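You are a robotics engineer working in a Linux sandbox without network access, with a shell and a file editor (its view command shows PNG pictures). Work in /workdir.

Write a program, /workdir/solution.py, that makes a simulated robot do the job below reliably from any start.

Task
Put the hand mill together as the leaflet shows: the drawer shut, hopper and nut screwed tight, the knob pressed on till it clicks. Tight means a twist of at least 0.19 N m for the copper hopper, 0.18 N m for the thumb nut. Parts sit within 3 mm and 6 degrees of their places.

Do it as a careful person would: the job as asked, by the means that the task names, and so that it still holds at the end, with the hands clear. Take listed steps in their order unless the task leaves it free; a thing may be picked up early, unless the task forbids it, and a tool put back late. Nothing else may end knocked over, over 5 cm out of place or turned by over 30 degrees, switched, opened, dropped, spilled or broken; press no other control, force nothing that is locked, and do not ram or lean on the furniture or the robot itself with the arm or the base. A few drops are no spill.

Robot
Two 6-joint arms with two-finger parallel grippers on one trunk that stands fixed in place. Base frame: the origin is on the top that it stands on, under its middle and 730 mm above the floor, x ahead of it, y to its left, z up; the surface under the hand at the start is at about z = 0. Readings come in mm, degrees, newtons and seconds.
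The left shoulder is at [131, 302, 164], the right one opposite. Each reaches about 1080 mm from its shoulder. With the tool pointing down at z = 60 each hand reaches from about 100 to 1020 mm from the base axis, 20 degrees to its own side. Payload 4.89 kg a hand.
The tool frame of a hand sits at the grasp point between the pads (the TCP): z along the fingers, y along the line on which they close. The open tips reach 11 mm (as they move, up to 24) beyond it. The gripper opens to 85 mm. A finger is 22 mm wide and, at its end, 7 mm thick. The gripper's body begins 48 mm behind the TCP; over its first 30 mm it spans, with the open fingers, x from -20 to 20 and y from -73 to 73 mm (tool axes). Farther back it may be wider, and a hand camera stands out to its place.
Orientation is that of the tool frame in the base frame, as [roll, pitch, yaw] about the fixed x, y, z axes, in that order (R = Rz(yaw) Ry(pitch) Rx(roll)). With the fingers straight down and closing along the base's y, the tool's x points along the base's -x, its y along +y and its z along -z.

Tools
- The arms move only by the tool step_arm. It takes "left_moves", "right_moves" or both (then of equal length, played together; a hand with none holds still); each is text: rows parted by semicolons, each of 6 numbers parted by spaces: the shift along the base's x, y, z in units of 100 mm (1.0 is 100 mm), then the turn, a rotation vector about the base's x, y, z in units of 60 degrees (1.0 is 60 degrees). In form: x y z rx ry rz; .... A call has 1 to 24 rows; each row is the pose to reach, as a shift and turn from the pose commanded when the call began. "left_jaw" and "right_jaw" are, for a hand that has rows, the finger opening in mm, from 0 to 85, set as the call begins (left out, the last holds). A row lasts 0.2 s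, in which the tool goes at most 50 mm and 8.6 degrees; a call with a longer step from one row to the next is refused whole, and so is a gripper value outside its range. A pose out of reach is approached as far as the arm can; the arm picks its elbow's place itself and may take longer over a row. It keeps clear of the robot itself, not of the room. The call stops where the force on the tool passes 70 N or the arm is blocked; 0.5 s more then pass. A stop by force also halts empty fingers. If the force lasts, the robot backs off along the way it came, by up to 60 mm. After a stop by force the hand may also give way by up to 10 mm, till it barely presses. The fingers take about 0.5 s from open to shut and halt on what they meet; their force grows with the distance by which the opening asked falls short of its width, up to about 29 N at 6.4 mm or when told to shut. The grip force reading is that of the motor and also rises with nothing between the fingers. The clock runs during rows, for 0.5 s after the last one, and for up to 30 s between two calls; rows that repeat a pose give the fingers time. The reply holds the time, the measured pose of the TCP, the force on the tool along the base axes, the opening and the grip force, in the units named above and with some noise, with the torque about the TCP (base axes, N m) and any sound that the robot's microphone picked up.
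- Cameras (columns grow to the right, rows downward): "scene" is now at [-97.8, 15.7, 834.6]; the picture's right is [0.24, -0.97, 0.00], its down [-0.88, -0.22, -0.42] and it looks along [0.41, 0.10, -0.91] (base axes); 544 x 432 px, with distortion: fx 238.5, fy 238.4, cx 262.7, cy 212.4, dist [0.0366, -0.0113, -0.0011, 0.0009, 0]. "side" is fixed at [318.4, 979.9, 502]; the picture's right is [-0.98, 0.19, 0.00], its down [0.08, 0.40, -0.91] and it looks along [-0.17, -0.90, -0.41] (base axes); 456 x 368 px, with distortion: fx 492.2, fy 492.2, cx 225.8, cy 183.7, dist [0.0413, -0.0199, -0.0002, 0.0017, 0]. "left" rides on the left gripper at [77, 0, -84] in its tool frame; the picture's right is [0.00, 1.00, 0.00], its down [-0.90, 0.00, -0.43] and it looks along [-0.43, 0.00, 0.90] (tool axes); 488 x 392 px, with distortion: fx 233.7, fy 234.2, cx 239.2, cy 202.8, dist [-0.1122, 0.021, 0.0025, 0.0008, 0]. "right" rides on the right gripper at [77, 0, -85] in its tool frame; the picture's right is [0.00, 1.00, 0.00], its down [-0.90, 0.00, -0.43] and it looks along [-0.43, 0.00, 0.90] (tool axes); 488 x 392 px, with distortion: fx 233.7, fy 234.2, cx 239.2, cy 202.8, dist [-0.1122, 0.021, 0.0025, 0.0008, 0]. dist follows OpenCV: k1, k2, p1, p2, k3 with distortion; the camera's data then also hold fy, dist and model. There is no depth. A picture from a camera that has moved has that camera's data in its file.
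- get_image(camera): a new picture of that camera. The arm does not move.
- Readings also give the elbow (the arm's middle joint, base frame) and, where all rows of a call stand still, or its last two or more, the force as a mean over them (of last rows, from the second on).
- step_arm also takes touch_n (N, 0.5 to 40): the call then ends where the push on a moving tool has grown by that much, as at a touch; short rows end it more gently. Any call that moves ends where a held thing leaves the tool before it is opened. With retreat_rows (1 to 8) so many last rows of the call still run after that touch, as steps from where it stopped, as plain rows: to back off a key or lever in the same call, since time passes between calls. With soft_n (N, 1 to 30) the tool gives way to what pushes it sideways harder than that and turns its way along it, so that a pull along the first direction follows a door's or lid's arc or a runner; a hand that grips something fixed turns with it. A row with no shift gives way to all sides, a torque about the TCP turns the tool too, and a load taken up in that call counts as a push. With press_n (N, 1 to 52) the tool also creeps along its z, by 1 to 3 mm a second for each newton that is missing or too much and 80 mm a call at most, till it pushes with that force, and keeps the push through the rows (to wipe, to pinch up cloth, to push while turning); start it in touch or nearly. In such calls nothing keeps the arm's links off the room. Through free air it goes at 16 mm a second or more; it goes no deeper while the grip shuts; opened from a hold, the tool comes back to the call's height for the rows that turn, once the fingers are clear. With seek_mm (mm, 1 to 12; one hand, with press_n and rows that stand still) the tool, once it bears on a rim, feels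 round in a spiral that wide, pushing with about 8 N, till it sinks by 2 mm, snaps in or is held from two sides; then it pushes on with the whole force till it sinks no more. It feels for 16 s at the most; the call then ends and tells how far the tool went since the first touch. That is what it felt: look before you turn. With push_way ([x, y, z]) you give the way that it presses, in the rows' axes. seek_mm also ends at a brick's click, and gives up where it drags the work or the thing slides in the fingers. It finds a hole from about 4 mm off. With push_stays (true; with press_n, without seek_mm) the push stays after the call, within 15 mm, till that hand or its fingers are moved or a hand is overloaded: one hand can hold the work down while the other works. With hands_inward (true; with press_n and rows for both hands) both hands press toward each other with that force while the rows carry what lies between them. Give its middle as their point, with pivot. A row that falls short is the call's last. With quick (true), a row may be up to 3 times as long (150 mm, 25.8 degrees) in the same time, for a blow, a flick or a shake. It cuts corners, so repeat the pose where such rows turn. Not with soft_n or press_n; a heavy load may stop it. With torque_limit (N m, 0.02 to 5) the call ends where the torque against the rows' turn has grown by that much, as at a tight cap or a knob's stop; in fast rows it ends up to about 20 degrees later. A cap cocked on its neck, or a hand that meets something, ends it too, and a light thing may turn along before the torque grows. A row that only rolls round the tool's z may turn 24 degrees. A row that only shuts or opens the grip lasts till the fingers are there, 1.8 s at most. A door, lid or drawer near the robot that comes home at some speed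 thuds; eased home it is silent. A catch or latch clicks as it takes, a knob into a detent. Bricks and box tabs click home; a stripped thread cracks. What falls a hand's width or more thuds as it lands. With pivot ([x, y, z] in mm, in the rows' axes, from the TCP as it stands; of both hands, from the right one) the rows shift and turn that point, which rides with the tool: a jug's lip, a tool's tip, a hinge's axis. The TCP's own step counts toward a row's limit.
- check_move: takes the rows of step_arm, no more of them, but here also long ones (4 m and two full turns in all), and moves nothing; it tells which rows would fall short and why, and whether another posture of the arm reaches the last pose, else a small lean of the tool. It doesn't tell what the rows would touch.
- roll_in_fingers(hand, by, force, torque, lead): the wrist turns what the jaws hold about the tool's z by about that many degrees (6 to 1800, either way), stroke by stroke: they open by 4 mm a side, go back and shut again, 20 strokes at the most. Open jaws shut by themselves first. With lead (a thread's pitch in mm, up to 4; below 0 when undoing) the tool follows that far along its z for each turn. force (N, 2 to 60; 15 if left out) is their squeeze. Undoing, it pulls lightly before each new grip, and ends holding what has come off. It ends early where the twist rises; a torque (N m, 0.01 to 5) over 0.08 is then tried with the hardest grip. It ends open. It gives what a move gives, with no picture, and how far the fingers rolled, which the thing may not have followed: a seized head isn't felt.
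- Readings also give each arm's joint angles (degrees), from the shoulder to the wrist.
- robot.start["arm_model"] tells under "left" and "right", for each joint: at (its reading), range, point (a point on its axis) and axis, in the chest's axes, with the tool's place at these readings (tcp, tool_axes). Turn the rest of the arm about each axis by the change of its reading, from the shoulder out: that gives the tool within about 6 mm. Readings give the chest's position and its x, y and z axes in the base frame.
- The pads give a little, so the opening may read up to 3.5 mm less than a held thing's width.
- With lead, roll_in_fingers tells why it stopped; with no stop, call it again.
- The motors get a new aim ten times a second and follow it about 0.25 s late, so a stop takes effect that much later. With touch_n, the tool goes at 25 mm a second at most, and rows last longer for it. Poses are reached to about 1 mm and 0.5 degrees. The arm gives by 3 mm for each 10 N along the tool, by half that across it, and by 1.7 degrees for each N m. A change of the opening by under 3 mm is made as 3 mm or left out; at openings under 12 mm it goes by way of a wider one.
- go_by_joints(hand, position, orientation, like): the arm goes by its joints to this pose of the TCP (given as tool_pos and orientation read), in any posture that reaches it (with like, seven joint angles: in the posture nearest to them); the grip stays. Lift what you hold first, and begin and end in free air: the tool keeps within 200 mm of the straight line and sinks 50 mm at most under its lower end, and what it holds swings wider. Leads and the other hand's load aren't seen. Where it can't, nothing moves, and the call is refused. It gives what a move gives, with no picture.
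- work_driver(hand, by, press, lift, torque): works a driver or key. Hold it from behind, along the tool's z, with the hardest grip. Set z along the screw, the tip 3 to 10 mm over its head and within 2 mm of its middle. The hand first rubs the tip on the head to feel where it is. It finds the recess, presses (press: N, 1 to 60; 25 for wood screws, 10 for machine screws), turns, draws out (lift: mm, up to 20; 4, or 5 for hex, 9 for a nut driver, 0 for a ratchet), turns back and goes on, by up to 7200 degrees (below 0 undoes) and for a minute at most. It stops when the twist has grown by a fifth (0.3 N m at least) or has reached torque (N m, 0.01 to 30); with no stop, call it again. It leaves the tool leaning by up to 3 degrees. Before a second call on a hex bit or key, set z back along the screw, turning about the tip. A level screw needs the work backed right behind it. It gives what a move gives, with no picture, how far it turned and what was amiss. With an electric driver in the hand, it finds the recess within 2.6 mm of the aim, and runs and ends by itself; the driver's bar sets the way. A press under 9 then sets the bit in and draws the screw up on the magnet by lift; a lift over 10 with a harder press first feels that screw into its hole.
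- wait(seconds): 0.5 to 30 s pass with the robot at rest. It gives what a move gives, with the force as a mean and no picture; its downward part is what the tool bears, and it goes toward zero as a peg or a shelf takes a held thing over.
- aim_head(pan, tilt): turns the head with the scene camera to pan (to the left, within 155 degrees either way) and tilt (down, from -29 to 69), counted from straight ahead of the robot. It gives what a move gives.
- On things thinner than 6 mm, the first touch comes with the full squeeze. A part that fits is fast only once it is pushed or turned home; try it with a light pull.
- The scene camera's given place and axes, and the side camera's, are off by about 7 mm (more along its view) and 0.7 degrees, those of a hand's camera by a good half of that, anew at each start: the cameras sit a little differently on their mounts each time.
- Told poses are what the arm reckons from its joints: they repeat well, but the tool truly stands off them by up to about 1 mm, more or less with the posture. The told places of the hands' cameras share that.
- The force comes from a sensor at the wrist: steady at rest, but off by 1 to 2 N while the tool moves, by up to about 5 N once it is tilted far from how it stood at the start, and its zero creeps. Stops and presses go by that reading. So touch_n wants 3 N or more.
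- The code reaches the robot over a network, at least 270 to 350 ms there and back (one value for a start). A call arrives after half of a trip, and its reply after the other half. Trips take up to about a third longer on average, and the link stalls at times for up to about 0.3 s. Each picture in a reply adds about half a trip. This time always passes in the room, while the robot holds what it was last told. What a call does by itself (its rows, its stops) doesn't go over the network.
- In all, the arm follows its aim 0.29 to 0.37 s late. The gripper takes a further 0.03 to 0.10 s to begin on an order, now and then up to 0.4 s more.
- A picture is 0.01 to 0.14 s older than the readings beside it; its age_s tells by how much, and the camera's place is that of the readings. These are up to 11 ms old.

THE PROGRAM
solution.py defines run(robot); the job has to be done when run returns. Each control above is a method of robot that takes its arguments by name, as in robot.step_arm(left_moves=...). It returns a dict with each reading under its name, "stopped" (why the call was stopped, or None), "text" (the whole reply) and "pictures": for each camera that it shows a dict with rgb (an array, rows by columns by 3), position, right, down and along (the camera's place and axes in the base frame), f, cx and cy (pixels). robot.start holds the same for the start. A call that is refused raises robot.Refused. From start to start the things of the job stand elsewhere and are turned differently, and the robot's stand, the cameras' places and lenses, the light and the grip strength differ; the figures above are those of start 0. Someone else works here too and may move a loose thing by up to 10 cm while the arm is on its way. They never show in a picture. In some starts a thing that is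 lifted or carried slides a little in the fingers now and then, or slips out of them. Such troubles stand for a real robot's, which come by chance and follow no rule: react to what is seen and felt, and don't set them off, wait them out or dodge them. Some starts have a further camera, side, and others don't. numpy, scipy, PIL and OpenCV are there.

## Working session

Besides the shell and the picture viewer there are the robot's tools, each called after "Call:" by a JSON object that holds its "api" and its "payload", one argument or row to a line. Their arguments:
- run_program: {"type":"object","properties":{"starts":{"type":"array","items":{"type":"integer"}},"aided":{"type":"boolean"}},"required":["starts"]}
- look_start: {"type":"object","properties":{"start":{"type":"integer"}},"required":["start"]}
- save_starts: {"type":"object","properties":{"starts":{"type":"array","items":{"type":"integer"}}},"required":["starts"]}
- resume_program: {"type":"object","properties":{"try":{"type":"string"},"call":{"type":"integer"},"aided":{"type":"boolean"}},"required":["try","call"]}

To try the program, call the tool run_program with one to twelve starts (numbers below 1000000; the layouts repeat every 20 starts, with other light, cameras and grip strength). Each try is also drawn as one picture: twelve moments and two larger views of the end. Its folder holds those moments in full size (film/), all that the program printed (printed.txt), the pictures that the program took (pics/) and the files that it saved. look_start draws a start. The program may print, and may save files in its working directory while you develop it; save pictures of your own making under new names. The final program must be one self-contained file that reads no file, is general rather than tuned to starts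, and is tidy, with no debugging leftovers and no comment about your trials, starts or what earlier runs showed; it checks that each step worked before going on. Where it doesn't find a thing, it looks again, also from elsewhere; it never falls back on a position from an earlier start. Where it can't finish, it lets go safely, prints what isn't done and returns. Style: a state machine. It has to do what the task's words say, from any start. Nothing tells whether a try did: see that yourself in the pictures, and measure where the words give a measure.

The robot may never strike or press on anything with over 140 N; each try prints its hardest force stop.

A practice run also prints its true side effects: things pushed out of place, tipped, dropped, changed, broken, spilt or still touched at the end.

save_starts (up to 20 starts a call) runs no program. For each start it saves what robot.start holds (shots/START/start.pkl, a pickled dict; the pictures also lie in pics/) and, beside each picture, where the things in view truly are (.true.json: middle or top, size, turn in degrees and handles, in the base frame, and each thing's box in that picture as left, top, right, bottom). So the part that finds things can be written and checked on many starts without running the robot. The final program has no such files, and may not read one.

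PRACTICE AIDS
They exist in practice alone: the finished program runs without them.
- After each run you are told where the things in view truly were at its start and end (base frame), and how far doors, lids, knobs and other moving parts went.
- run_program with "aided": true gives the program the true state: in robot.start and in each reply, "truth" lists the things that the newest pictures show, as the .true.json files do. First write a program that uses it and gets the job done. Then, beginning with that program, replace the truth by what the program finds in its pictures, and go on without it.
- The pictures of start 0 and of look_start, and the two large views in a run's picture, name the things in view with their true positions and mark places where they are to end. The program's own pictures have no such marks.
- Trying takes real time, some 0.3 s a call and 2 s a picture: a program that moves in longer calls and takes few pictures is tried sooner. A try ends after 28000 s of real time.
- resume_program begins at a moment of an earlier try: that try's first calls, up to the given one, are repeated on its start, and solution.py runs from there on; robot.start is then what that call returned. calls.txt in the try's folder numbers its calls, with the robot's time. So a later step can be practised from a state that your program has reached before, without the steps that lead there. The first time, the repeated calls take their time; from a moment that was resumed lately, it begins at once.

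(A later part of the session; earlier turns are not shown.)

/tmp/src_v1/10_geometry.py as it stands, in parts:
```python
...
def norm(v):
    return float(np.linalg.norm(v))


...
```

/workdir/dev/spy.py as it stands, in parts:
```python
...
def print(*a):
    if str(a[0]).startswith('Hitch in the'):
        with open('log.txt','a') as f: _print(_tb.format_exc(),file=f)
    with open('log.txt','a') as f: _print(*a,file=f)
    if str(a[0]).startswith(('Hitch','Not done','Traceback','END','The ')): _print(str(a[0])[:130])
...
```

Call:
{"api": "run_program", "payload": {
  "starts": [140,141,143,144,147,153,158,146,154,149,156,148]
}}

```text
start 140: the program ran to its end; ended at 1471 s after 568 calls; force stops 0; side effects: none; picture: runs/062_start140/film.png
truly, at the start (base frame, mm): hand mill stand middle [297.0, 102.0, 50.0], turned -91.0 degrees; spice drawer middle [250.0, 253.0, 30.0], turned -91.0 degrees; cone spindle middle [197.0, 369.0, 67.0], turned -167.0 degrees; grinding ring middle [258.0, 422.0, 21.0], turned 0.0 degrees; hopper lid middle [309.0, -52.0, 21.0], turned 80.0 degrees; setting collar middle [426.0, -210.0, 13.0], turned -171.0 degrees; mill crank middle [447.0, 159.0, 11.0], turned -90.0 degrees; mill brush middle [234.0, -165.0, 51.0], turned -91.0 degrees; copper hopper middle [400.0, 292.0, 42.0], turned 33.0 degrees; thumb nut middle [278.0, -161.0, 21.0], turned 9.0 degrees; crank knob middle [139.0, -170.0, 14.0], turned -102.0 degrees; hand mill leaflet middle [577.0, -120.0, 133.0], turned -90.0 degrees; lunch jar leaflet middle [577.0, 320.0, 133.0], turned -90.0 degrees; blue board middle [297.0, 102.0, 6.0], turned -91.0 degrees
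truly, at the end (base frame, mm): hand mill stand middle [296.0, 103.0, 50.0], turned -90.0 degrees; spice drawer middle [293.0, 103.0, 42.0], turned -90.0 degrees; cone spindle middle [311.0, 104.0, 129.0], turned 85.0 degrees; grinding ring middle [311.0, 104.0, 92.0], turned 39.0 degrees; hopper lid middle [311.0, 103.0, 143.0], turned 90.0 degrees; setting collar middle [311.0, 104.0, 158.0], turned -20.0 degrees; mill crank middle [311.0, 66.0, 174.0], turned -90.0 degrees; mill brush middle [280.0, 37.0, 63.0], turned 134.0 degrees; copper hopper middle [311.0, 103.0, 110.0], turned 8.0 degrees; thumb nut middle [311.0, 104.0, 181.0], turned -151.0 degrees; crank knob middle [311.0, 26.0, 188.0], turned -101.0 degrees; lunch jar leaflet middle [577.0, 320.0, 133.0], turned -90.0 degrees; hand mill leaflet middle [577.0, -120.0, 133.0], turned -90.0 degrees
Done: find everything
Done: put the drawer in
Done: shut the drawer
Done: put the spindle in
Done: put the ring in
Done: put the hopper in
Done: screw the hopper tight
Done: put the lid in
Done: put the collar in
Done: put the crank in
Done: put the nut in
Done: screw the nut tight on the held crank
Done: turn the crank to its place
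Hitch: the right arm finds no way
Done: put the knob in
Done: press the knob on till it clicks
Done: put the brush in
Done: look the mill over

start 141: the program ran to its end; ended at 1879 s after 664 calls; force stops 0; side effects: none; picture: runs/062_start141/film.png
truly, at the start (base frame, mm): hand mill stand middle [350.0, -50.0, 50.0], turned -90.0 degrees; spice drawer middle [302.0, 100.0, 30.0], turned -90.0 degrees; cone spindle middle [357.0, 346.0, 10.0], turned 172.0 degrees; grinding ring middle [424.0, 240.0, 24.0], turned 11.0 degrees; hopper lid middle [477.0, -227.0, 21.0], turned 20.0 degrees; setting collar middle [341.0, -365.0, 14.0], turned -48.0 degrees; mill crank middle [350.0, -192.0, 23.0], turned -54.0 degrees; mill brush middle [290.0, -318.0, 51.0], turned -90.0 degrees; copper hopper middle [430.0, 100.0, 42.0], turned -90.0 degrees; thumb nut middle [448.0, -348.0, 21.0], turned -36.0 degrees; crank knob middle [198.0, -282.0, 13.0], turned 127.0 degrees; lunch jar leaflet middle [627.0, 170.0, 133.0], turned -90.0 degrees; hand mill leaflet middle [627.0, -270.0, 133.0], turned -90.0 degrees; blue board middle [350.0, -50.0, 6.0], turned -90.0 degrees
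truly, at the end (base frame, mm): hand mill stand middle [349.0, -50.0, 50.0], turned -90.0 degrees; spice drawer middle [346.0, -49.0, 42.0], turned -90.0 degrees; cone spindle middle [364.0, -49.0, 129.0], turned 85.0 degrees; grinding ring middle [365.0, -50.0, 92.0], turned -17.0 degrees; hopper lid middle [364.0, -50.0, 143.0], turned 54.0 degrees; setting collar middle [365.0, -49.0, 158.0], turned 61.0 degrees; mill crank middle [364.0, -87.0, 174.0], turned -90.0 degrees; mill brush middle [148.0, -360.0, 8.0], turned -113.0 degrees; copper hopper middle [364.0, -50.0, 110.0], turned -98.0 degrees; thumb nut middle [364.0, -49.0, 181.0], turned -171.0 degrees; crank knob middle [364.0, -127.0, 188.0], turned -124.0 degrees; hand mill leaflet middle [627.0, -270.0, 133.0], turned -90.0 degrees; lunch jar leaflet middle [627.0, 170.0, 133.0], turned -90.0 degrees
Done: find everything
Done: put the drawer in
Done: shut the drawer
Done: put the spindle in
Done: put the ring in
Done: put the hopper in
Done: screw the hopper tight
Done: put the lid in
Done: put the collar in
Done: put the crank in
Done: put the nut in
Done: screw the nut tight on the held crank
Hitch: the crank is not to be seen in the mill
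Done: turn the crank to its place
Done: put the knob in
Done: press the knob on till it clicks
Hitch: the brush slipped out of the fingers
Hitch: no hand can take the brush
Hitch: no hand gets to the brush
Hitch: no hand gets to the brush
Hitch: the right hand met something: out of reach
Hitch: the right hand met something: out of reach
Hitch: the right hand met something: out of reach
Hitch: the right hand met something: out of reach
Hitch: the right hand met something: out of reach
Hitch: the right hand met something: out of reach
Hitch: the right hand met something: out of reach
Hitch: the right hand met something: out of reach
Hitch: the right hand met something: out of reach
Hitch: the right hand met something: out of reach
Hitch: the right hand met something: out of reach
Hitch: the right hand met something: out of reach
Hitch: the right hand met something: out of reach
Hitch: the right hand met something: out of reach
Not done: put the brush in
Not done: look the mill over

start 143: the program ran to its end; ended at 1194 s after 482 calls; force stops 0; side effects: none; picture: runs/062_start143/film.png
truly, at the start (base frame, mm): hand mill stand middle [300.0, 100.0, 50.0], turned -90.0 degrees; spice drawer middle [252.0, 250.0, 30.0], turned -90.0 degrees; cone spindle middle [212.0, 405.0, 67.0], turned -31.0 degrees; grinding ring middle [370.0, 394.0, 24.0], turned 69.0 degrees; hopper lid middle [417.0, -46.0, 21.0], turned 152.0 degrees; setting collar middle [163.0, -27.0, 13.0], turned 21.0 degrees; mill crank middle [295.0, -73.0, 23.0], turned -90.0 degrees; mill brush middle [240.0, -168.0, 51.0], turned -90.0 degrees; copper hopper middle [380.0, 250.0, 42.0], turned -90.0 degrees; thumb nut middle [384.0, -129.0, 21.0], turned -158.0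 degrees; crank knob middle [280.0, -222.0, 16.0], turned 131.0 degrees; lunch jar leaflet middle [577.0, 320.0, 133.0], turned -90.0 degrees; hand mill leaflet middle [575.0, -127.0, 133.0], turned -92.0 degrees; blue board middle [300.0, 100.0, 6.0], turned -90.0 degrees
truly, at the end (base frame, mm): hand mill stand middle [300.0, 100.0, 50.0], turned -90.0 degrees; spice drawer middle [297.0, 100.0, 42.0], turned -90.0 degrees; cone spindle middle [315.0, 101.0, 129.0], turned 175.0 degrees; grinding ring middle [315.0, 101.0, 92.0], turned 18.0 degrees; hopper lid middle [315.0, 101.0, 143.0], turned 174.0 degrees; setting collar middle [315.0, 101.0, 158.0], turned 146.0 degrees; mill crank middle [315.0, 63.0, 174.0], turned -89.0 degrees; mill brush middle [285.0, 35.0, 63.0], turned 144.0 degrees; copper hopper middle [315.0, 100.0, 110.0], turned -109.0 degrees; thumb nut middle [315.0, 101.0, 181.0], turned 45.0 degrees; crank knob middle [315.0, 23.0, 189.0], turned -147.0 degrees; lunch jar leaflet middle [577.0, 320.0, 133.0], turned -90.0 degrees; hand mill leaflet middle [575.0, -127.0, 133.0], turned -92.0 degrees
Done: find everything
Done: put the drawer in
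Done: shut the drawer
Done: put the spindle in
Done: put the ring in
Done: put the hopper in
Done: screw the hopper tight
Done: put the lid in
Done: put the collar in
Done: put the crank in
Done: put the nut in
Done: screw the nut tight on the held crank
Done: turn the crank to its place
Done: put the knob in
Done: press the knob on till it clicks
Done: put the brush in
Done: look the mill over

start 144: the program ran to its end; ended at 1353 s after 511 calls; force stops 0; side effects: none; picture: runs/062_start144/film.png
truly, at the start (base frame, mm): hand mill stand middle [343.0, 7.0, 50.0], turned -90.0 degrees; spice drawer middle [296.0, 157.0, 30.0], turned -90.0 degrees; cone spindle middle [258.0, 284.0, 67.0], turned -47.0 degrees; grinding ring middle [392.0, 304.0, 24.0], turned 117.0 degrees; hopper lid middle [441.0, -131.0, 21.0], turned -108.0 degrees; setting collar middle [428.0, -287.0, 17.0], turned 75.0 degrees; mill crank middle [467.0, 92.0, 23.0], turned 82.0 degrees; mill brush middle [281.0, -261.0, 51.0], turned -90.0 degrees; copper hopper middle [488.0, 195.0, 39.0], turned -177.0 degrees; thumb nut middle [220.0, -47.0, 21.0], turned 117.0 degrees; crank knob middle [190.0, -224.0, 13.0], turned -89.0 degrees; hand mill leaflet middle [604.0, -225.0, 133.0], turned -92.0 degrees; lunch jar leaflet middle [627.0, 220.0, 133.0], turned -90.0 degrees; blue board middle [343.0, 7.0, 6.0], turned -90.0 degrees
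truly, at the end (base frame, mm): hand mill stand middle [342.0, 7.0, 50.0], turned -90.0 degrees; spice drawer middle [339.0, 8.0, 42.0], turned -90.0 degrees; cone spindle middle [357.0, 8.0, 129.0], turned 175.0 degrees; grinding ring middle [357.0, 7.0, 92.0], turned 78.0 degrees; hopper lid middle [357.0, 7.0, 143.0], turned -73.0 degrees; setting collar middle [357.0, 8.0, 158.0], turned 37.0 degrees; mill crank middle [357.0, -30.0, 174.0], turned -89.0 degrees; mill brush middle [327.0, -59.0, 63.0], turned 165.0 degrees; copper hopper middle [357.0, 7.0, 110.0], turned 35.0 degrees; thumb nut middle [357.0, 8.0, 181.0], turned -76.0 degrees; crank knob middle [358.0, -70.0, 189.0], turned -20.0 degrees; hand mill leaflet middle [604.0, -225.0, 133.0], turned -92.0 degrees; lunch jar leaflet middle [627.0, 220.0, 133.0], turned -90.0 degrees
Done: find everything
Hitch: the drawer slipped out of the fingers
Done: put the drawer in
Done: shut the drawer
Done: put the spindle in
Done: put the ring in
Done: put the hopper in
Done: screw the hopper tight
Done: put the lid in
Done: put the collar in
Done: put the crank in
Done: put the nut in
Done: screw the nut tight on the held crank
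Done: turn the crank to its place
Done: put the knob in
Done: press the knob on till it clicks
Done: put the brush in
Done: look the mill over

start 147: the program ran to its end; ended at 1603 s after 629 calls; force stops 0; side effects: none; picture: runs/062_start147/film.png
truly, at the start (base frame, mm): hand mill stand middle [250.0, 53.0, 50.0], turned -91.0 degrees; spice drawer middle [219.0, 221.0, 30.0], turned 86.0 degrees; cone spindle middle [170.0, 350.0, 67.0], turned 54.0 degrees; grinding ring middle [270.0, 309.0, 24.0], turned -8.0 degrees; hopper lid middle [315.0, -104.0, 21.0], turned -167.0 degrees; setting collar middle [111.0, -128.0, 14.0], turned 62.0 degrees; mill crank middle [241.0, -119.0, 23.0], turned -91.0 degrees; mill brush middle [185.0, -213.0, 51.0], turned -91.0 degrees; copper hopper middle [337.0, 234.0, 42.0], turned -97.0 degrees; thumb nut middle [115.0, -242.0, 21.0], turned 139.0 degrees; crank knob middle [131.0, 62.0, 28.0], turned 25.0 degrees; hand mill leaflet middle [514.0, -189.0, 133.0], turned -86.0 degrees; lunch jar leaflet middle [527.0, 270.0, 133.0], turned -90.0 degrees; blue board middle [250.0, 53.0, 6.0], turned -91.0 degrees
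truly, at the end (base frame, mm): hand mill stand middle [252.0, 56.0, 50.0], turned -92.0 degrees; spice drawer middle [249.0, 55.0, 42.0], turned -92.0 degrees; cone spindle middle [267.0, 56.0, 129.0], turned -96.0 degrees; grinding ring middle [267.0, 56.0, 92.0], turned -51.0 degrees; hopper lid middle [267.0, 56.0, 143.0], turned -137.0 degrees; setting collar middle [267.0, 56.0, 158.0], turned 161.0 degrees; mill crank middle [266.0, 18.0, 174.0], turned -91.0 degrees; mill brush middle [235.0, -9.0, 63.0], turned -16.0 degrees; copper hopper middle [267.0, 56.0, 110.0], turned -130.0 degrees; thumb nut middle [267.0, 56.0, 181.0], turned -100.0 degrees; crank knob middle [265.0, -22.0, 189.0], turned 112.0 degrees; lunch jar leaflet middle [527.0, 270.0, 133.0], turned -90.0 degrees; hand mill leaflet middle [514.0, -189.0, 133.0], turned -86.0 degrees
Done: find everything
Done: put the drawer in
Done: shut the drawer
Done: put the spindle in
Hitch: the ring slipped out of the fingers
Done: put the ring in
Done: put the hopper in
Done: screw the hopper tight
Done: put the lid in
Done: put the collar in
Done: put the crank in
Done: put the nut in
Done: screw the nut tight on the held crank
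Done: turn the crank to its place
Done: put the knob in
Done: press the knob on till it clicks
Hitch: the brush slipped out of the fingers
Done: put the brush in
Done: look the mill over

start 153: the program ran to its end; ended at 1338 s after 535 calls; force stops 0; side effects: none; picture: runs/062_start153/film.png
truly, at the start (base frame, mm): hand mill stand middle [300.0, -50.0, 50.0], turned -90.0 degrees; spice drawer middle [252.0, 100.0, 30.0], turned -90.0 degrees; cone spindle middle [418.0, 337.0, 10.0], turned 11.0 degrees; grinding ring middle [323.0, 230.0, 24.0], turned 140.0 degrees; hopper lid middle [376.0, -225.0, 21.0], turned -65.0 degrees; setting collar middle [299.0, -309.0, 17.0], turned 59.0 degrees; mill crank middle [416.0, -106.0, 23.0], turned -96.0 degrees; mill brush middle [240.0, -318.0, 51.0], turned -90.0 degrees; copper hopper middle [400.0, 113.0, 42.0], turned -5.0 degrees; thumb nut middle [156.0, -372.0, 9.0], turned -140.0 degrees; crank knob middle [422.0, -352.0, 28.0], turned -154.0 degrees; hand mill leaflet middle [581.0, -311.0, 133.0], turned -91.0 degrees; lunch jar leaflet middle [577.0, 170.0, 133.0], turned -90.0 degrees; blue board middle [300.0, -50.0, 6.0], turned -90.0 degrees
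truly, at the end (base frame, mm): hand mill stand middle [303.0, -47.0, 50.0], turned -91.0 degrees; spice drawer middle [300.0, -46.0, 42.0], turned -91.0 degrees; cone spindle middle [318.0, -46.0, 129.0], turned 175.0 degrees; grinding ring middle [318.0, -47.0, 92.0], turned 107.0 degrees; hopper lid middle [318.0, -47.0, 143.0], turned -14.0 degrees; setting collar middle [318.0, -46.0, 158.0], turned -71.0 degrees; mill crank middle [318.0, -84.0, 174.0], turned -90.0 degrees; mill brush middle [288.0, -113.0, 63.0], turned -121.0 degrees; copper hopper middle [318.0, -47.0, 110.0], turned -7.0 degrees; thumb nut middle [318.0, -46.0, 181.0], turned -27.0 degrees; crank knob middle [318.0, -124.0, 189.0], turned -49.0 degrees; hand mill leaflet middle [581.0, -311.0, 133.0], turned -91.0 degrees; lunch jar leaflet middle [577.0, 170.0, 133.0], turned -90.0 degrees
Done: find everything
Done: put the drawer in
Done: shut the drawer
Done: put the spindle in
Done: put the ring in
Hitch: the hopper slipped out of the fingers
Done: put the hopper in
Done: screw the hopper tight
Done: put the lid in
Done: put the collar in
Done: put the crank in
Done: put the nut in
Done: screw the nut tight on the held crank
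Done: turn the crank to its place
Done: put the knob in
Done: press the knob on till it clicks
Done: put the brush in
Done: look the mill over

start 158: the program ran to its end; ended at 1302 s after 516 calls; force stops 0; side effects: none; picture: runs/062_start158/film.png
truly, at the start (base frame, mm): hand mill stand middle [300.0, -100.0, 50.0], turned -90.0 degrees; spice drawer middle [252.0, 50.0, 30.0], turned -90.0 degrees; cone spindle middle [399.0, 208.0, 67.0], turned -70.0 degrees; grinding ring middle [272.0, 174.0, 24.0], turned -80.0 degrees; hopper lid middle [437.0, -303.0, 19.0], turned -79.0 degrees; setting collar middle [438.0, -373.0, 13.0], turned 30.0 degrees; mill crank middle [295.0, -273.0, 23.0], turned -90.0 degrees; mill brush middle [240.0, -368.0, 51.0], turned -90.0 degrees; copper hopper middle [389.0, 107.0, 42.0], turned 177.0 degrees; thumb nut middle [160.0, -338.0, 15.0], turned -101.0 degrees; crank knob middle [187.0, -260.0, 28.0], turned 65.0 degrees; lunch jar leaflet middle [577.0, 120.0, 133.0], turned -90.0 degrees; hand mill leaflet middle [578.0, -336.0, 133.0], turned -90.0 degrees; blue board middle [300.0, -100.0, 6.0], turned -90.0 degrees
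truly, at the end (base frame, mm): hand mill stand middle [299.0, -100.0, 50.0], turned -90.0 degrees; spice drawer middle [296.0, -101.0, 42.0], turned -90.0 degrees; cone spindle middle [314.0, -99.0, 129.0], turned 87.0 degrees; grinding ring middle [315.0, -100.0, 92.0], turned -97.0 degrees; hopper lid middle [314.0, -100.0, 143.0], turned -44.0 degrees; setting collar middle [315.0, -99.0, 158.0], turned -133.0 degrees; mill crank middle [316.0, -137.0, 174.0], turned -88.0 degrees; mill brush middle [283.0, -166.0, 63.0], turned -175.0 degrees; copper hopper middle [314.0, -100.0, 110.0], turned 161.0 degrees; thumb nut middle [314.0, -99.0, 181.0], turned 113.0 degrees; crank knob middle [317.0, -177.0, 188.0], turned 104.0 degrees; hand mill leaflet middle [578.0, -336.0, 133.0], turned -90.0 degrees; lunch jar leaflet middle [577.0, 120.0, 133.0], turned -90.0 degrees
Done: find everything
Done: put the drawer in
Done: shut the drawer
Done: put the spindle in
Done: put the ring in
Done: put the hopper in
Done: screw the hopper tight
Done: put the lid in
Done: put the collar in
Done: put the crank in
Hitch: no hand can take the nut
Done: put the nut in
Done: screw the nut tight on the held crank
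Done: turn the crank to its place
Done: put the knob in
Done: press the knob on till it clicks
Done: put the brush in
Done: look the mill over

start 146: the program ran to its end; ended at 1294 s after 517 calls; force stops 0; side effects: none; picture: runs/062_start146/film.png
truly, at the start (base frame, mm): hand mill stand middle [350.0, 50.0, 50.0], turned -90.0 degrees; spice drawer middle [302.0, 200.0, 30.0], turned -90.0 degrees; cone spindle middle [435.0, 353.0, 67.0], turned 124.0 degrees; grinding ring middle [297.0, 303.0, 24.0], turned -161.0 degrees; hopper lid middle [458.0, -123.0, 21.0], turned -114.0 degrees; setting collar middle [366.0, -252.0, 17.0], turned -35.0 degrees; mill crank middle [345.0, -123.0, 23.0], turned -90.0 degrees; mill brush middle [290.0, -218.0, 51.0], turned -90.0 degrees; copper hopper middle [423.0, 266.0, 42.0], turned -130.0 degrees; thumb nut middle [518.0, -222.0, 9.0], turned -129.0 degrees; crank knob middle [206.0, -58.0, 16.0], turned 91.0 degrees; hand mill leaflet middle [627.0, -170.0, 133.0], turned -90.0 degrees; lunch jar leaflet middle [627.0, 270.0, 133.0], turned -90.0 degrees; blue board middle [350.0, 50.0, 6.0], turned -90.0 degrees
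truly, at the end (base frame, mm): hand mill stand middle [350.0, 50.0, 50.0], turned -90.0 degrees; spice drawer middle [347.0, 50.0, 42.0], turned -90.0 degrees; cone spindle middle [365.0, 51.0, 129.0], turned -94.0 degrees; grinding ring middle [365.0, 50.0, 92.0], turned 178.0 degrees; hopper lid middle [365.0, 51.0, 143.0], turned -88.0 degrees; setting collar middle [365.0, 51.0, 158.0], turned -168.0 degrees; mill crank middle [365.0, 13.0, 174.0], turned -89.0 degrees; mill brush middle [334.0, -16.0, 63.0], turned 152.0 degrees; copper hopper middle [365.0, 50.0, 110.0], turned -151.0 degrees; thumb nut middle [365.0, 51.0, 181.0], turned 8.0 degrees; crank knob middle [366.0, -27.0, 189.0], turned -178.0 degrees; lunch jar leaflet middle [627.0, 270.0, 133.0], turned -90.0 degrees; hand mill leaflet middle [627.0, -170.0, 133.0], turned -90.0 degrees
Done: find everything
Done: put the drawer in
Done: shut the drawer
Done: put the spindle in
Done: put the ring in
Done: put the hopper in
Done: screw the hopper tight
Done: put the lid in
Done: put the collar in
Done: put the crank in
Done: put the nut in
Done: screw the nut tight on the held crank
Done: turn the crank to its place
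Done: put the knob in
Done: press the knob on till it clicks
Done: put the brush in
Done: look the mill over

start 154: the program ran to its end; ended at 1506 s after 617 calls; force stops 0; side effects: none; picture: runs/062_start154/film.png
truly, at the start (base frame, mm): hand mill stand middle [250.0, -50.0, 50.0], turned -90.0 degrees; spice drawer middle [200.0, 123.0, 30.0], turned 126.0 degrees; cone spindle middle [44.0, -67.0, 10.0], turned 88.0 degrees; grinding ring middle [326.0, 186.0, 24.0], turned -45.0 degrees; hopper lid middle [262.0, -264.0, 21.0], turned -4.0 degrees; setting collar middle [268.0, -365.0, 14.0], turned -167.0 degrees; mill crank middle [397.0, -197.0, 11.0], turned -88.0 degrees; mill brush middle [190.0, -318.0, 51.0], turned -90.0 degrees; copper hopper middle [316.0, 103.0, 42.0], turned -180.0 degrees; thumb nut middle [111.0, -180.0, 15.0], turned 29.0 degrees; crank knob middle [379.0, -310.0, 28.0], turned 37.0 degrees; hand mill leaflet middle [522.0, -296.0, 133.0], turned -92.0 degrees; lunch jar leaflet middle [527.0, 170.0, 133.0], turned -90.0 degrees
truly, at the end (base frame, mm): hand mill stand middle [249.0, -50.0, 50.0], turned -91.0 degrees; spice drawer middle [246.0, -51.0, 42.0], turned -90.0 degrees; cone spindle middle [264.0, -50.0, 129.0], turned -95.0 degrees; grinding ring middle [265.0, -50.0, 92.0], turned -106.0 degrees; hopper lid middle [264.0, -50.0, 143.0], turned 53.0 degrees; setting collar middle [264.0, -50.0, 158.0], turned 23.0 degrees; mill crank middle [265.0, -88.0, 174.0], turned -90.0 degrees; mill brush middle [234.0, -117.0, 63.0], turned 105.0 degrees; copper hopper middle [264.0, -51.0, 110.0], turned 169.0 degrees; thumb nut middle [264.0, -50.0, 181.0], turned -54.0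 degrees; crank knob middle [265.0, -128.0, 189.0], turned 126.0 degrees; hand mill leaflet middle [522.0, -296.0, 133.0], turned -92.0 degrees; lunch jar leaflet middle [527.0, 170.0, 133.0], turned -90.0 degrees
Done: find everything
Done: put the drawer in
Done: shut the drawer
Done: put the spindle in
Done: put the ring in
Done: put the hopper in
Done: screw the hopper tight
Done: put the lid in
Done: put the collar in
Hitch: the crank slipped out of the fingers
Done: put the crank in
Hitch: the nut slipped out of the fingers
Done: put the nut in
Done: screw the nut tight on the held crank
Done: turn the crank to its place
Done: put the knob in
Done: press the knob on till it clicks
Done: put the brush in
Done: look the mill over

start 149: the program ran to its end; ended at 1153 s after 461 calls; force stops 0; side effects: none; picture: runs/062_start149/film.png
truly, at the start (base frame, mm): hand mill stand middle [300.0, 50.0, 50.0], turned -90.0 degrees; spice drawer middle [252.0, 200.0, 30.0], turned -90.0 degrees; cone spindle middle [238.0, 336.0, 67.0], turned -23.0 degrees; grinding ring middle [385.0, 334.0, 24.0], turned 123.0 degrees; hopper lid middle [359.0, -137.0, 21.0], turned -24.0 degrees; setting collar middle [187.0, -239.0, 17.0], turned -16.0 degrees; mill crank middle [295.0, -123.0, 23.0], turned -90.0 degrees; mill brush middle [240.0, -218.0, 51.0], turned -90.0 degrees; copper hopper middle [380.0, 200.0, 42.0], turned -90.0 degrees; thumb nut middle [272.0, -259.0, 21.0], turned 142.0 degrees; crank knob middle [173.0, -61.0, 28.0], turned -4.0 degrees; lunch jar leaflet middle [577.0, 270.0, 133.0], turned -90.0 degrees; hand mill leaflet middle [557.0, -235.0, 133.0], turned -92.0 degrees; blue board middle [300.0, 50.0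, 6.0], turned -90.0 degrees
truly, at the end (base frame, mm): hand mill stand middle [300.0, 50.0, 50.0], turned -90.0 degrees; spice drawer middle [297.0, 51.0, 42.0], turned -90.0 degrees; cone spindle middle [315.0, 51.0, 129.0], turned 175.0 degrees; grinding ring middle [315.0, 50.0, 92.0], turned 79.0 degrees; hopper lid middle [315.0, 51.0, 143.0], turned 12.0 degrees; setting collar middle [315.0, 51.0, 158.0], turned -169.0 degrees; mill crank middle [315.0, 13.0, 174.0], turned -90.0 degrees; mill brush middle [285.0, -16.0, 63.0], turned 145.0 degrees; copper hopper middle [315.0, 50.0, 110.0], turned -106.0 degrees; thumb nut middle [315.0, 51.0, 181.0], turned -2.0 degrees; crank knob middle [315.0, -27.0, 189.0], turned 28.0 degrees; lunch jar leaflet middle [577.0, 270.0, 133.0], turned -90.0 degrees; hand mill leaflet middle [557.0, -235.0, 133.0], turned -92.0 degrees
Done: find everything
Done: put the drawer in
Done: shut the drawer
Done: put the spindle in
Done: put the ring in
Done: put the hopper in
Done: screw the hopper tight
Done: put the lid in
Done: put the collar in
Done: put the crank in
Done: put the nut in
Done: screw the nut tight on the held crank
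Done: turn the crank to its place
Done: put the knob in
Done: press the knob on till it clicks
Done: put the brush in
Done: look the mill over

start 156: the program ran to its end; ended at 1354 s after 532 calls; force stops 0; side effects: none; picture: runs/062_start156/film.png
truly, at the start (base frame, mm): hand mill stand middle [314.0, 83.0, 50.0], turned -96.0 degrees; spice drawer middle [354.0, 278.0, 30.0], turned 179.0 degrees; cone spindle middle [152.0, 316.0, 10.0], turned 87.0 degrees; grinding ring middle [264.0, 403.0, 24.0], turned 121.0 degrees; hopper lid middle [436.0, -79.0, 21.0], turned 84.0 degrees; setting collar middle [336.0, -192.0, 17.0], turned -4.0 degrees; mill crank middle [338.0, -83.0, 23.0], turned -92.0 degrees; mill brush middle [279.0, -175.0, 51.0], turned -92.0 degrees; copper hopper middle [450.0, 223.0, 42.0], turned -157.0 degrees; thumb nut middle [246.0, -52.0, 21.0], turned 123.0 degrees; crank knob middle [187.0, -124.0, 13.0], turned -87.0 degrees; lunch jar leaflet middle [627.0, 320.0, 133.0], turned -90.0 degrees; hand mill leaflet middle [620.0, -136.0, 133.0], turned -90.0 degrees; blue board middle [351.0, 90.0, 6.0], turned -92.0 degrees
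truly, at the end (base frame, mm): hand mill stand middle [316.0, 86.0, 50.0], turned -97.0 degrees; spice drawer middle [312.0, 85.0, 42.0], turned -97.0 degrees; cone spindle middle [331.0, 84.0, 129.0], turned -102.0 degrees; grinding ring middle [330.0, 84.0, 92.0], turned 71.0 degrees; hopper lid middle [330.0, 84.0, 143.0], turned 109.0 degrees; setting collar middle [331.0, 85.0, 158.0], turned 179.0 degrees; mill crank middle [326.0, 47.0, 174.0], turned -97.0 degrees; mill brush middle [293.0, 21.0, 63.0], turned 126.0 degrees; copper hopper middle [330.0, 84.0, 110.0], turned -179.0 degrees; thumb nut middle [331.0, 84.0, 181.0], turned -51.0 degrees; crank knob middle [321.0, 7.0, 189.0], turned 2.0 degrees; lunch jar leaflet middle [627.0, 320.0, 133.0], turned -90.0 degrees; hand mill leaflet middle [620.0, -136.0, 133.0], turned -90.0 degrees
Done: find everything
Done: put the drawer in
Done: shut the drawer
Done: put the spindle in
Done: put the ring in
Done: put the hopper in
Done: screw the hopper tight
Done: put the lid in
Done: put the collar in
Done: put the crank in
Done: put the nut in
Done: screw the nut tight on the held crank
Done: turn the crank to its place
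Done: put the knob in
Done: press the knob on till it clicks
Done: put the brush in
Done: look the mill over

start 148: the program ran to its end; ended at 1264 s after 530 calls; force stops 0; side effects: none; picture: runs/062_start148/film.png
truly, at the start (base frame, mm): hand mill stand middle [281.0, 8.0, 50.0], turned -15.0 degrees; spice drawer middle [253.0, 161.0, 30.0], turned -92.0 degrees; cone spindle middle [282.0, 245.0, 67.0], turned -83.0 degrees; grinding ring middle [264.0, 310.0, 24.0], turned 62.0 degrees; hopper lid middle [278.0, -145.0, 21.0], turned 14.0 degrees; setting collar middle [157.0, -151.0, 15.0], turned 122.0 degrees; mill crank middle [418.0, 2.0, 23.0], turned -100.0 degrees; mill brush middle [228.0, -257.0, 51.0], turned -92.0 degrees; copper hopper middle [360.0, 172.0, 42.0], turned -72.0 degrees; thumb nut middle [212.0, -123.0, 21.0], turned -92.0 degrees; crank knob middle [188.0, -248.0, 28.0], turned -81.0 degrees; lunch jar leaflet middle [577.0, 220.0, 133.0], turned -90.0 degrees; hand mill leaflet middle [556.0, -276.0, 133.0], turned -88.0 degrees; blue board middle [296.0, 10.0, 6.0], turned -92.0 degrees
truly, at the end (base frame, mm): hand mill stand middle [281.0, 9.0, 50.0], turned -15.0 degrees; spice drawer middle [280.0, 6.0, 42.0], turned -15.0 degrees; cone spindle middle [284.0, 23.0, 129.0], turned 160.0 degrees; grinding ring middle [284.0, 23.0, 92.0], turned 43.0 degrees; hopper lid middle [284.0, 23.0, 143.0], turned 44.0 degrees; setting collar middle [284.0, 23.0, 158.0], turned 91.0 degrees; mill crank middle [321.0, 13.0, 174.0], turned -15.0 degrees; mill brush middle [340.0, -23.0, 63.0], turned -127.0 degrees; copper hopper middle [284.0, 23.0, 110.0], turned -161.0 degrees; thumb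 nut middle [284.0, 23.0, 181.0], turned 167.0 degrees; crank knob middle [359.0, 3.0, 188.0], turned 86.0 degrees; hand mill leaflet middle [556.0, -276.0, 133.0], turned -88.0 degrees; lunch jar leaflet middle [577.0, 220.0, 133.0], turned -90.0 degrees
Done: find everything
Done: put the drawer in
Done: shut the drawer
Done: put the spindle in
Done: put the ring in
Hitch: the hopper slipped out of the fingers
Done: put the hopper in
Done: screw the hopper tight
Done: put the lid in
Done: put the collar in
Done: put the crank in
Done: put the nut in
Done: screw the nut tight on the held crank
Done: turn the crank to its place
Done: put the knob in
Done: press the knob on till it clicks
Done: put the brush in
Done: look the mill over
```

```bash
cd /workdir
cat > dev/endcheck.py <<'E'
import numpy as np
W=dict(drawer=(0,-3,42),spindle=(0,15,129),ring=(0,15,92),hopper=(0,15,110),lid=(0,15,143),collar=(0,15,158.5),nut=(0,15,181),crank=(38,15,174),knob=(78,15,188.5),brush=(66,-15,63))
def chk(n,stand,yaw,**p):
    c,s=np.cos(np.radians(yaw)),np.sin(np.radians(yaw)); R=np.array([[c,-s,0],[s,c,0],[0,0,1]])
    print(n,{k:round(float(np.linalg.norm(np.array(v)-(np.array([*stand,0])+R@W[k]))),1) for k,v in p.items()})
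E
cd dev; python3 - <<'E'
from endcheck import chk
K='drawer spindle ring lid collar crank brush hopper nut knob'.split()
D={140:((296,103),-90,[(293,103,42),(311,104,129),(311,104,92),(311,103,143),(311,104,158),(311,66,174),(280,37,63),(311,103,110),(311,104,181),(311,26,188)]),
143:((300,100),-90,[(297,100,42),(315,101,129),(315,101,92),(315,101,143),(315,101,158),(315,63,174),(285,35,63),(315,100,110),(315,101,181),(315,23,189)]),
144:((342,7),-90,[(339,8,42),(357,8,129),(357,7,92),(357,7,143),(357,8,158),(357,-30,174),(327,-59,63),(357,7,110),(357,8,181),(358,-70,189)]),
147:((252,56),-92,[(249,55,42),(267,56,129),(267,56,92),(267,56,143),(267,56,158),(266,18,174),(235,-9,63),(267,56,110),(267,56,181),(265,-22,189)]),
153:((303,-47),-91,[(300,-46,42),(318,-46,129),(318,-47,92),(318,-47,143),(318,-46,158),(318,-84,174),(288,-113,63),(318,-47,110),(318,-46,181),(318,-124,189)]),
158:((299,-100),-90,[(296,-101,42),(314,-99,129),(315,-100,92),(314,-100,143),(315,-99,158),(316,-137,174),(283,-166,63),(314,-100,110),(314,-99,181),(317,-177,188)]),
146:((350,50),-90,[(347,50,42),(365,51,129),(365,50,92),(365,51,143),(365,51,158),(365,13,174),(334,-16,63),(365,50,110),(365,51,181),(366,-27,189)]),
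154:((249,-50),-91,[(246,-51,42),(264,-50,129),(265,-50,92),(264,-50,143),(264,-50,158),(265,-88,174),(234,-117,63),(264,-51,110),(264,-50,181),(265,-128,189)]),
149:((300,50),-90,[(297,51,42),(315,51,129),(315,50,92),(315,51,143),(315,51,158),(315,13,174),(285,-16,63),(315,50,110),(315,51,181),(315,-27,189)]),
156:((316,86),-97,[(312,85,42),(331,84,129),(330,84,92),(330,84,143),(331,85,158),(326,47,174),(293,21,63),(330,84,110),(331,84,181),(321,7,189)]),
148:((281,9),-15,[(280,6,42),(284,23,129),(284,23,92),(284,23,143),(284,23,158),(321,13,174),(340,-23,63),(284,23,110),(284,23,181),(359,3,188)])}
for n,(s,y,p) in D.items(): chk(n,s,y,**dict(zip(K,p)))
E
ls ../runs/062_start141 ../runs/062_start141/film; ls ../runs/062_start141/pics | tail -5
```

```text
140 {'drawer': 0.0, 'spindle': 1.0, 'ring': 1.0, 'lid': 0.0, 'collar': 1.1, 'crank': 1.0, 'brush': 1.0, 'hopper': 0.0, 'nut': 1.0, 'knob': 1.1}
143 {'drawer': 0.0, 'spindle': 1.0, 'ring': 1.0, 'lid': 1.0, 'collar': 1.1, 'crank': 1.0, 'brush': 1.0, 'hopper': 0.0, 'nut': 1.0, 'knob': 1.1}
144 {'drawer': 1.0, 'spindle': 1.0, 'ring': 0.0, 'lid': 0.0, 'collar': 1.1, 'crank': 1.0, 'brush': 0.0, 'hopper': 0.0, 'nut': 1.0, 'knob': 1.5}
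147 {'drawer': 1.1, 'spindle': 0.5, 'ring': 0.5, 'lid': 0.5, 'collar': 0.7, 'crank': 0.6, 'brush': 0.5, 'hopper': 0.5, 'nut': 0.5, 'knob': 1.0}
153 {'drawer': 0.9, 'spindle': 1.3, 'ring': 0.3, 'lid': 0.3, 'collar': 1.4, 'crank': 1.4, 'brush': 1.2, 'hopper': 0.3, 'nut': 1.3, 'knob': 1.9}
158 {'drawer': 1.0, 'spindle': 1.0, 'ring': 1.0, 'lid': 0.0, 'collar': 1.5, 'crank': 2.2, 'brush': 1.0, 'hopper': 0.0, 'nut': 1.0, 'knob': 3.2}
146 {'drawer': 0.0, 'spindle': 1.0, 'ring': 0.0, 'lid': 1.0, 'collar': 1.1, 'crank': 1.0, 'brush': 1.0, 'hopper': 0.0, 'nut': 1.0, 'knob': 1.5}
154 {'drawer': 1.1, 'spindle': 0.3, 'ring': 1.0, 'lid': 0.3, 'collar': 0.6, 'crank': 1.7, 'brush': 1.7, 'hopper': 0.7, 'nut': 0.3, 'knob': 2.4}
149 {'drawer': 1.0, 'spindle': 1.0, 'ring': 0.0, 'lid': 1.0, 'collar': 1.1, 'crank': 1.0, 'brush': 0.0, 'hopper': 0.0, 'nut': 1.0, 'knob': 1.1}
156 {'drawer': 1.7, 'spindle': 0.2, 'ring': 0.9, 'lid': 0.9, 'collar': 1.0, 'crank': 0.6, 'brush': 1.3, 'hopper': 0.9, 'nut': 0.2, 'knob': 0.7}
148 {'drawer': 0.2, 'spindle': 1.0, 'ring': 1.0, 'lid': 1.0, 'collar': 1.1, 'crank': 0.9, 'brush': 1.0, 'hopper': 1.0, 'nut': 1.0, 'knob': 1.4}
../runs/062_start141:
calls.txt
film
film.png
pics
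printed.txt
solution.py

../runs/062_start141/film:
00_0s.png
01_43s.png
02_96s.png
03_184s.png
04_258s.png
05_358s.png
06_620s.png
07_921s.png
08_1146s.png
09_1340s.png
10_1658s.png
11_1879s.png
704_right.png
708_left.json
708_left.png
717_right.json
717_right.png
```

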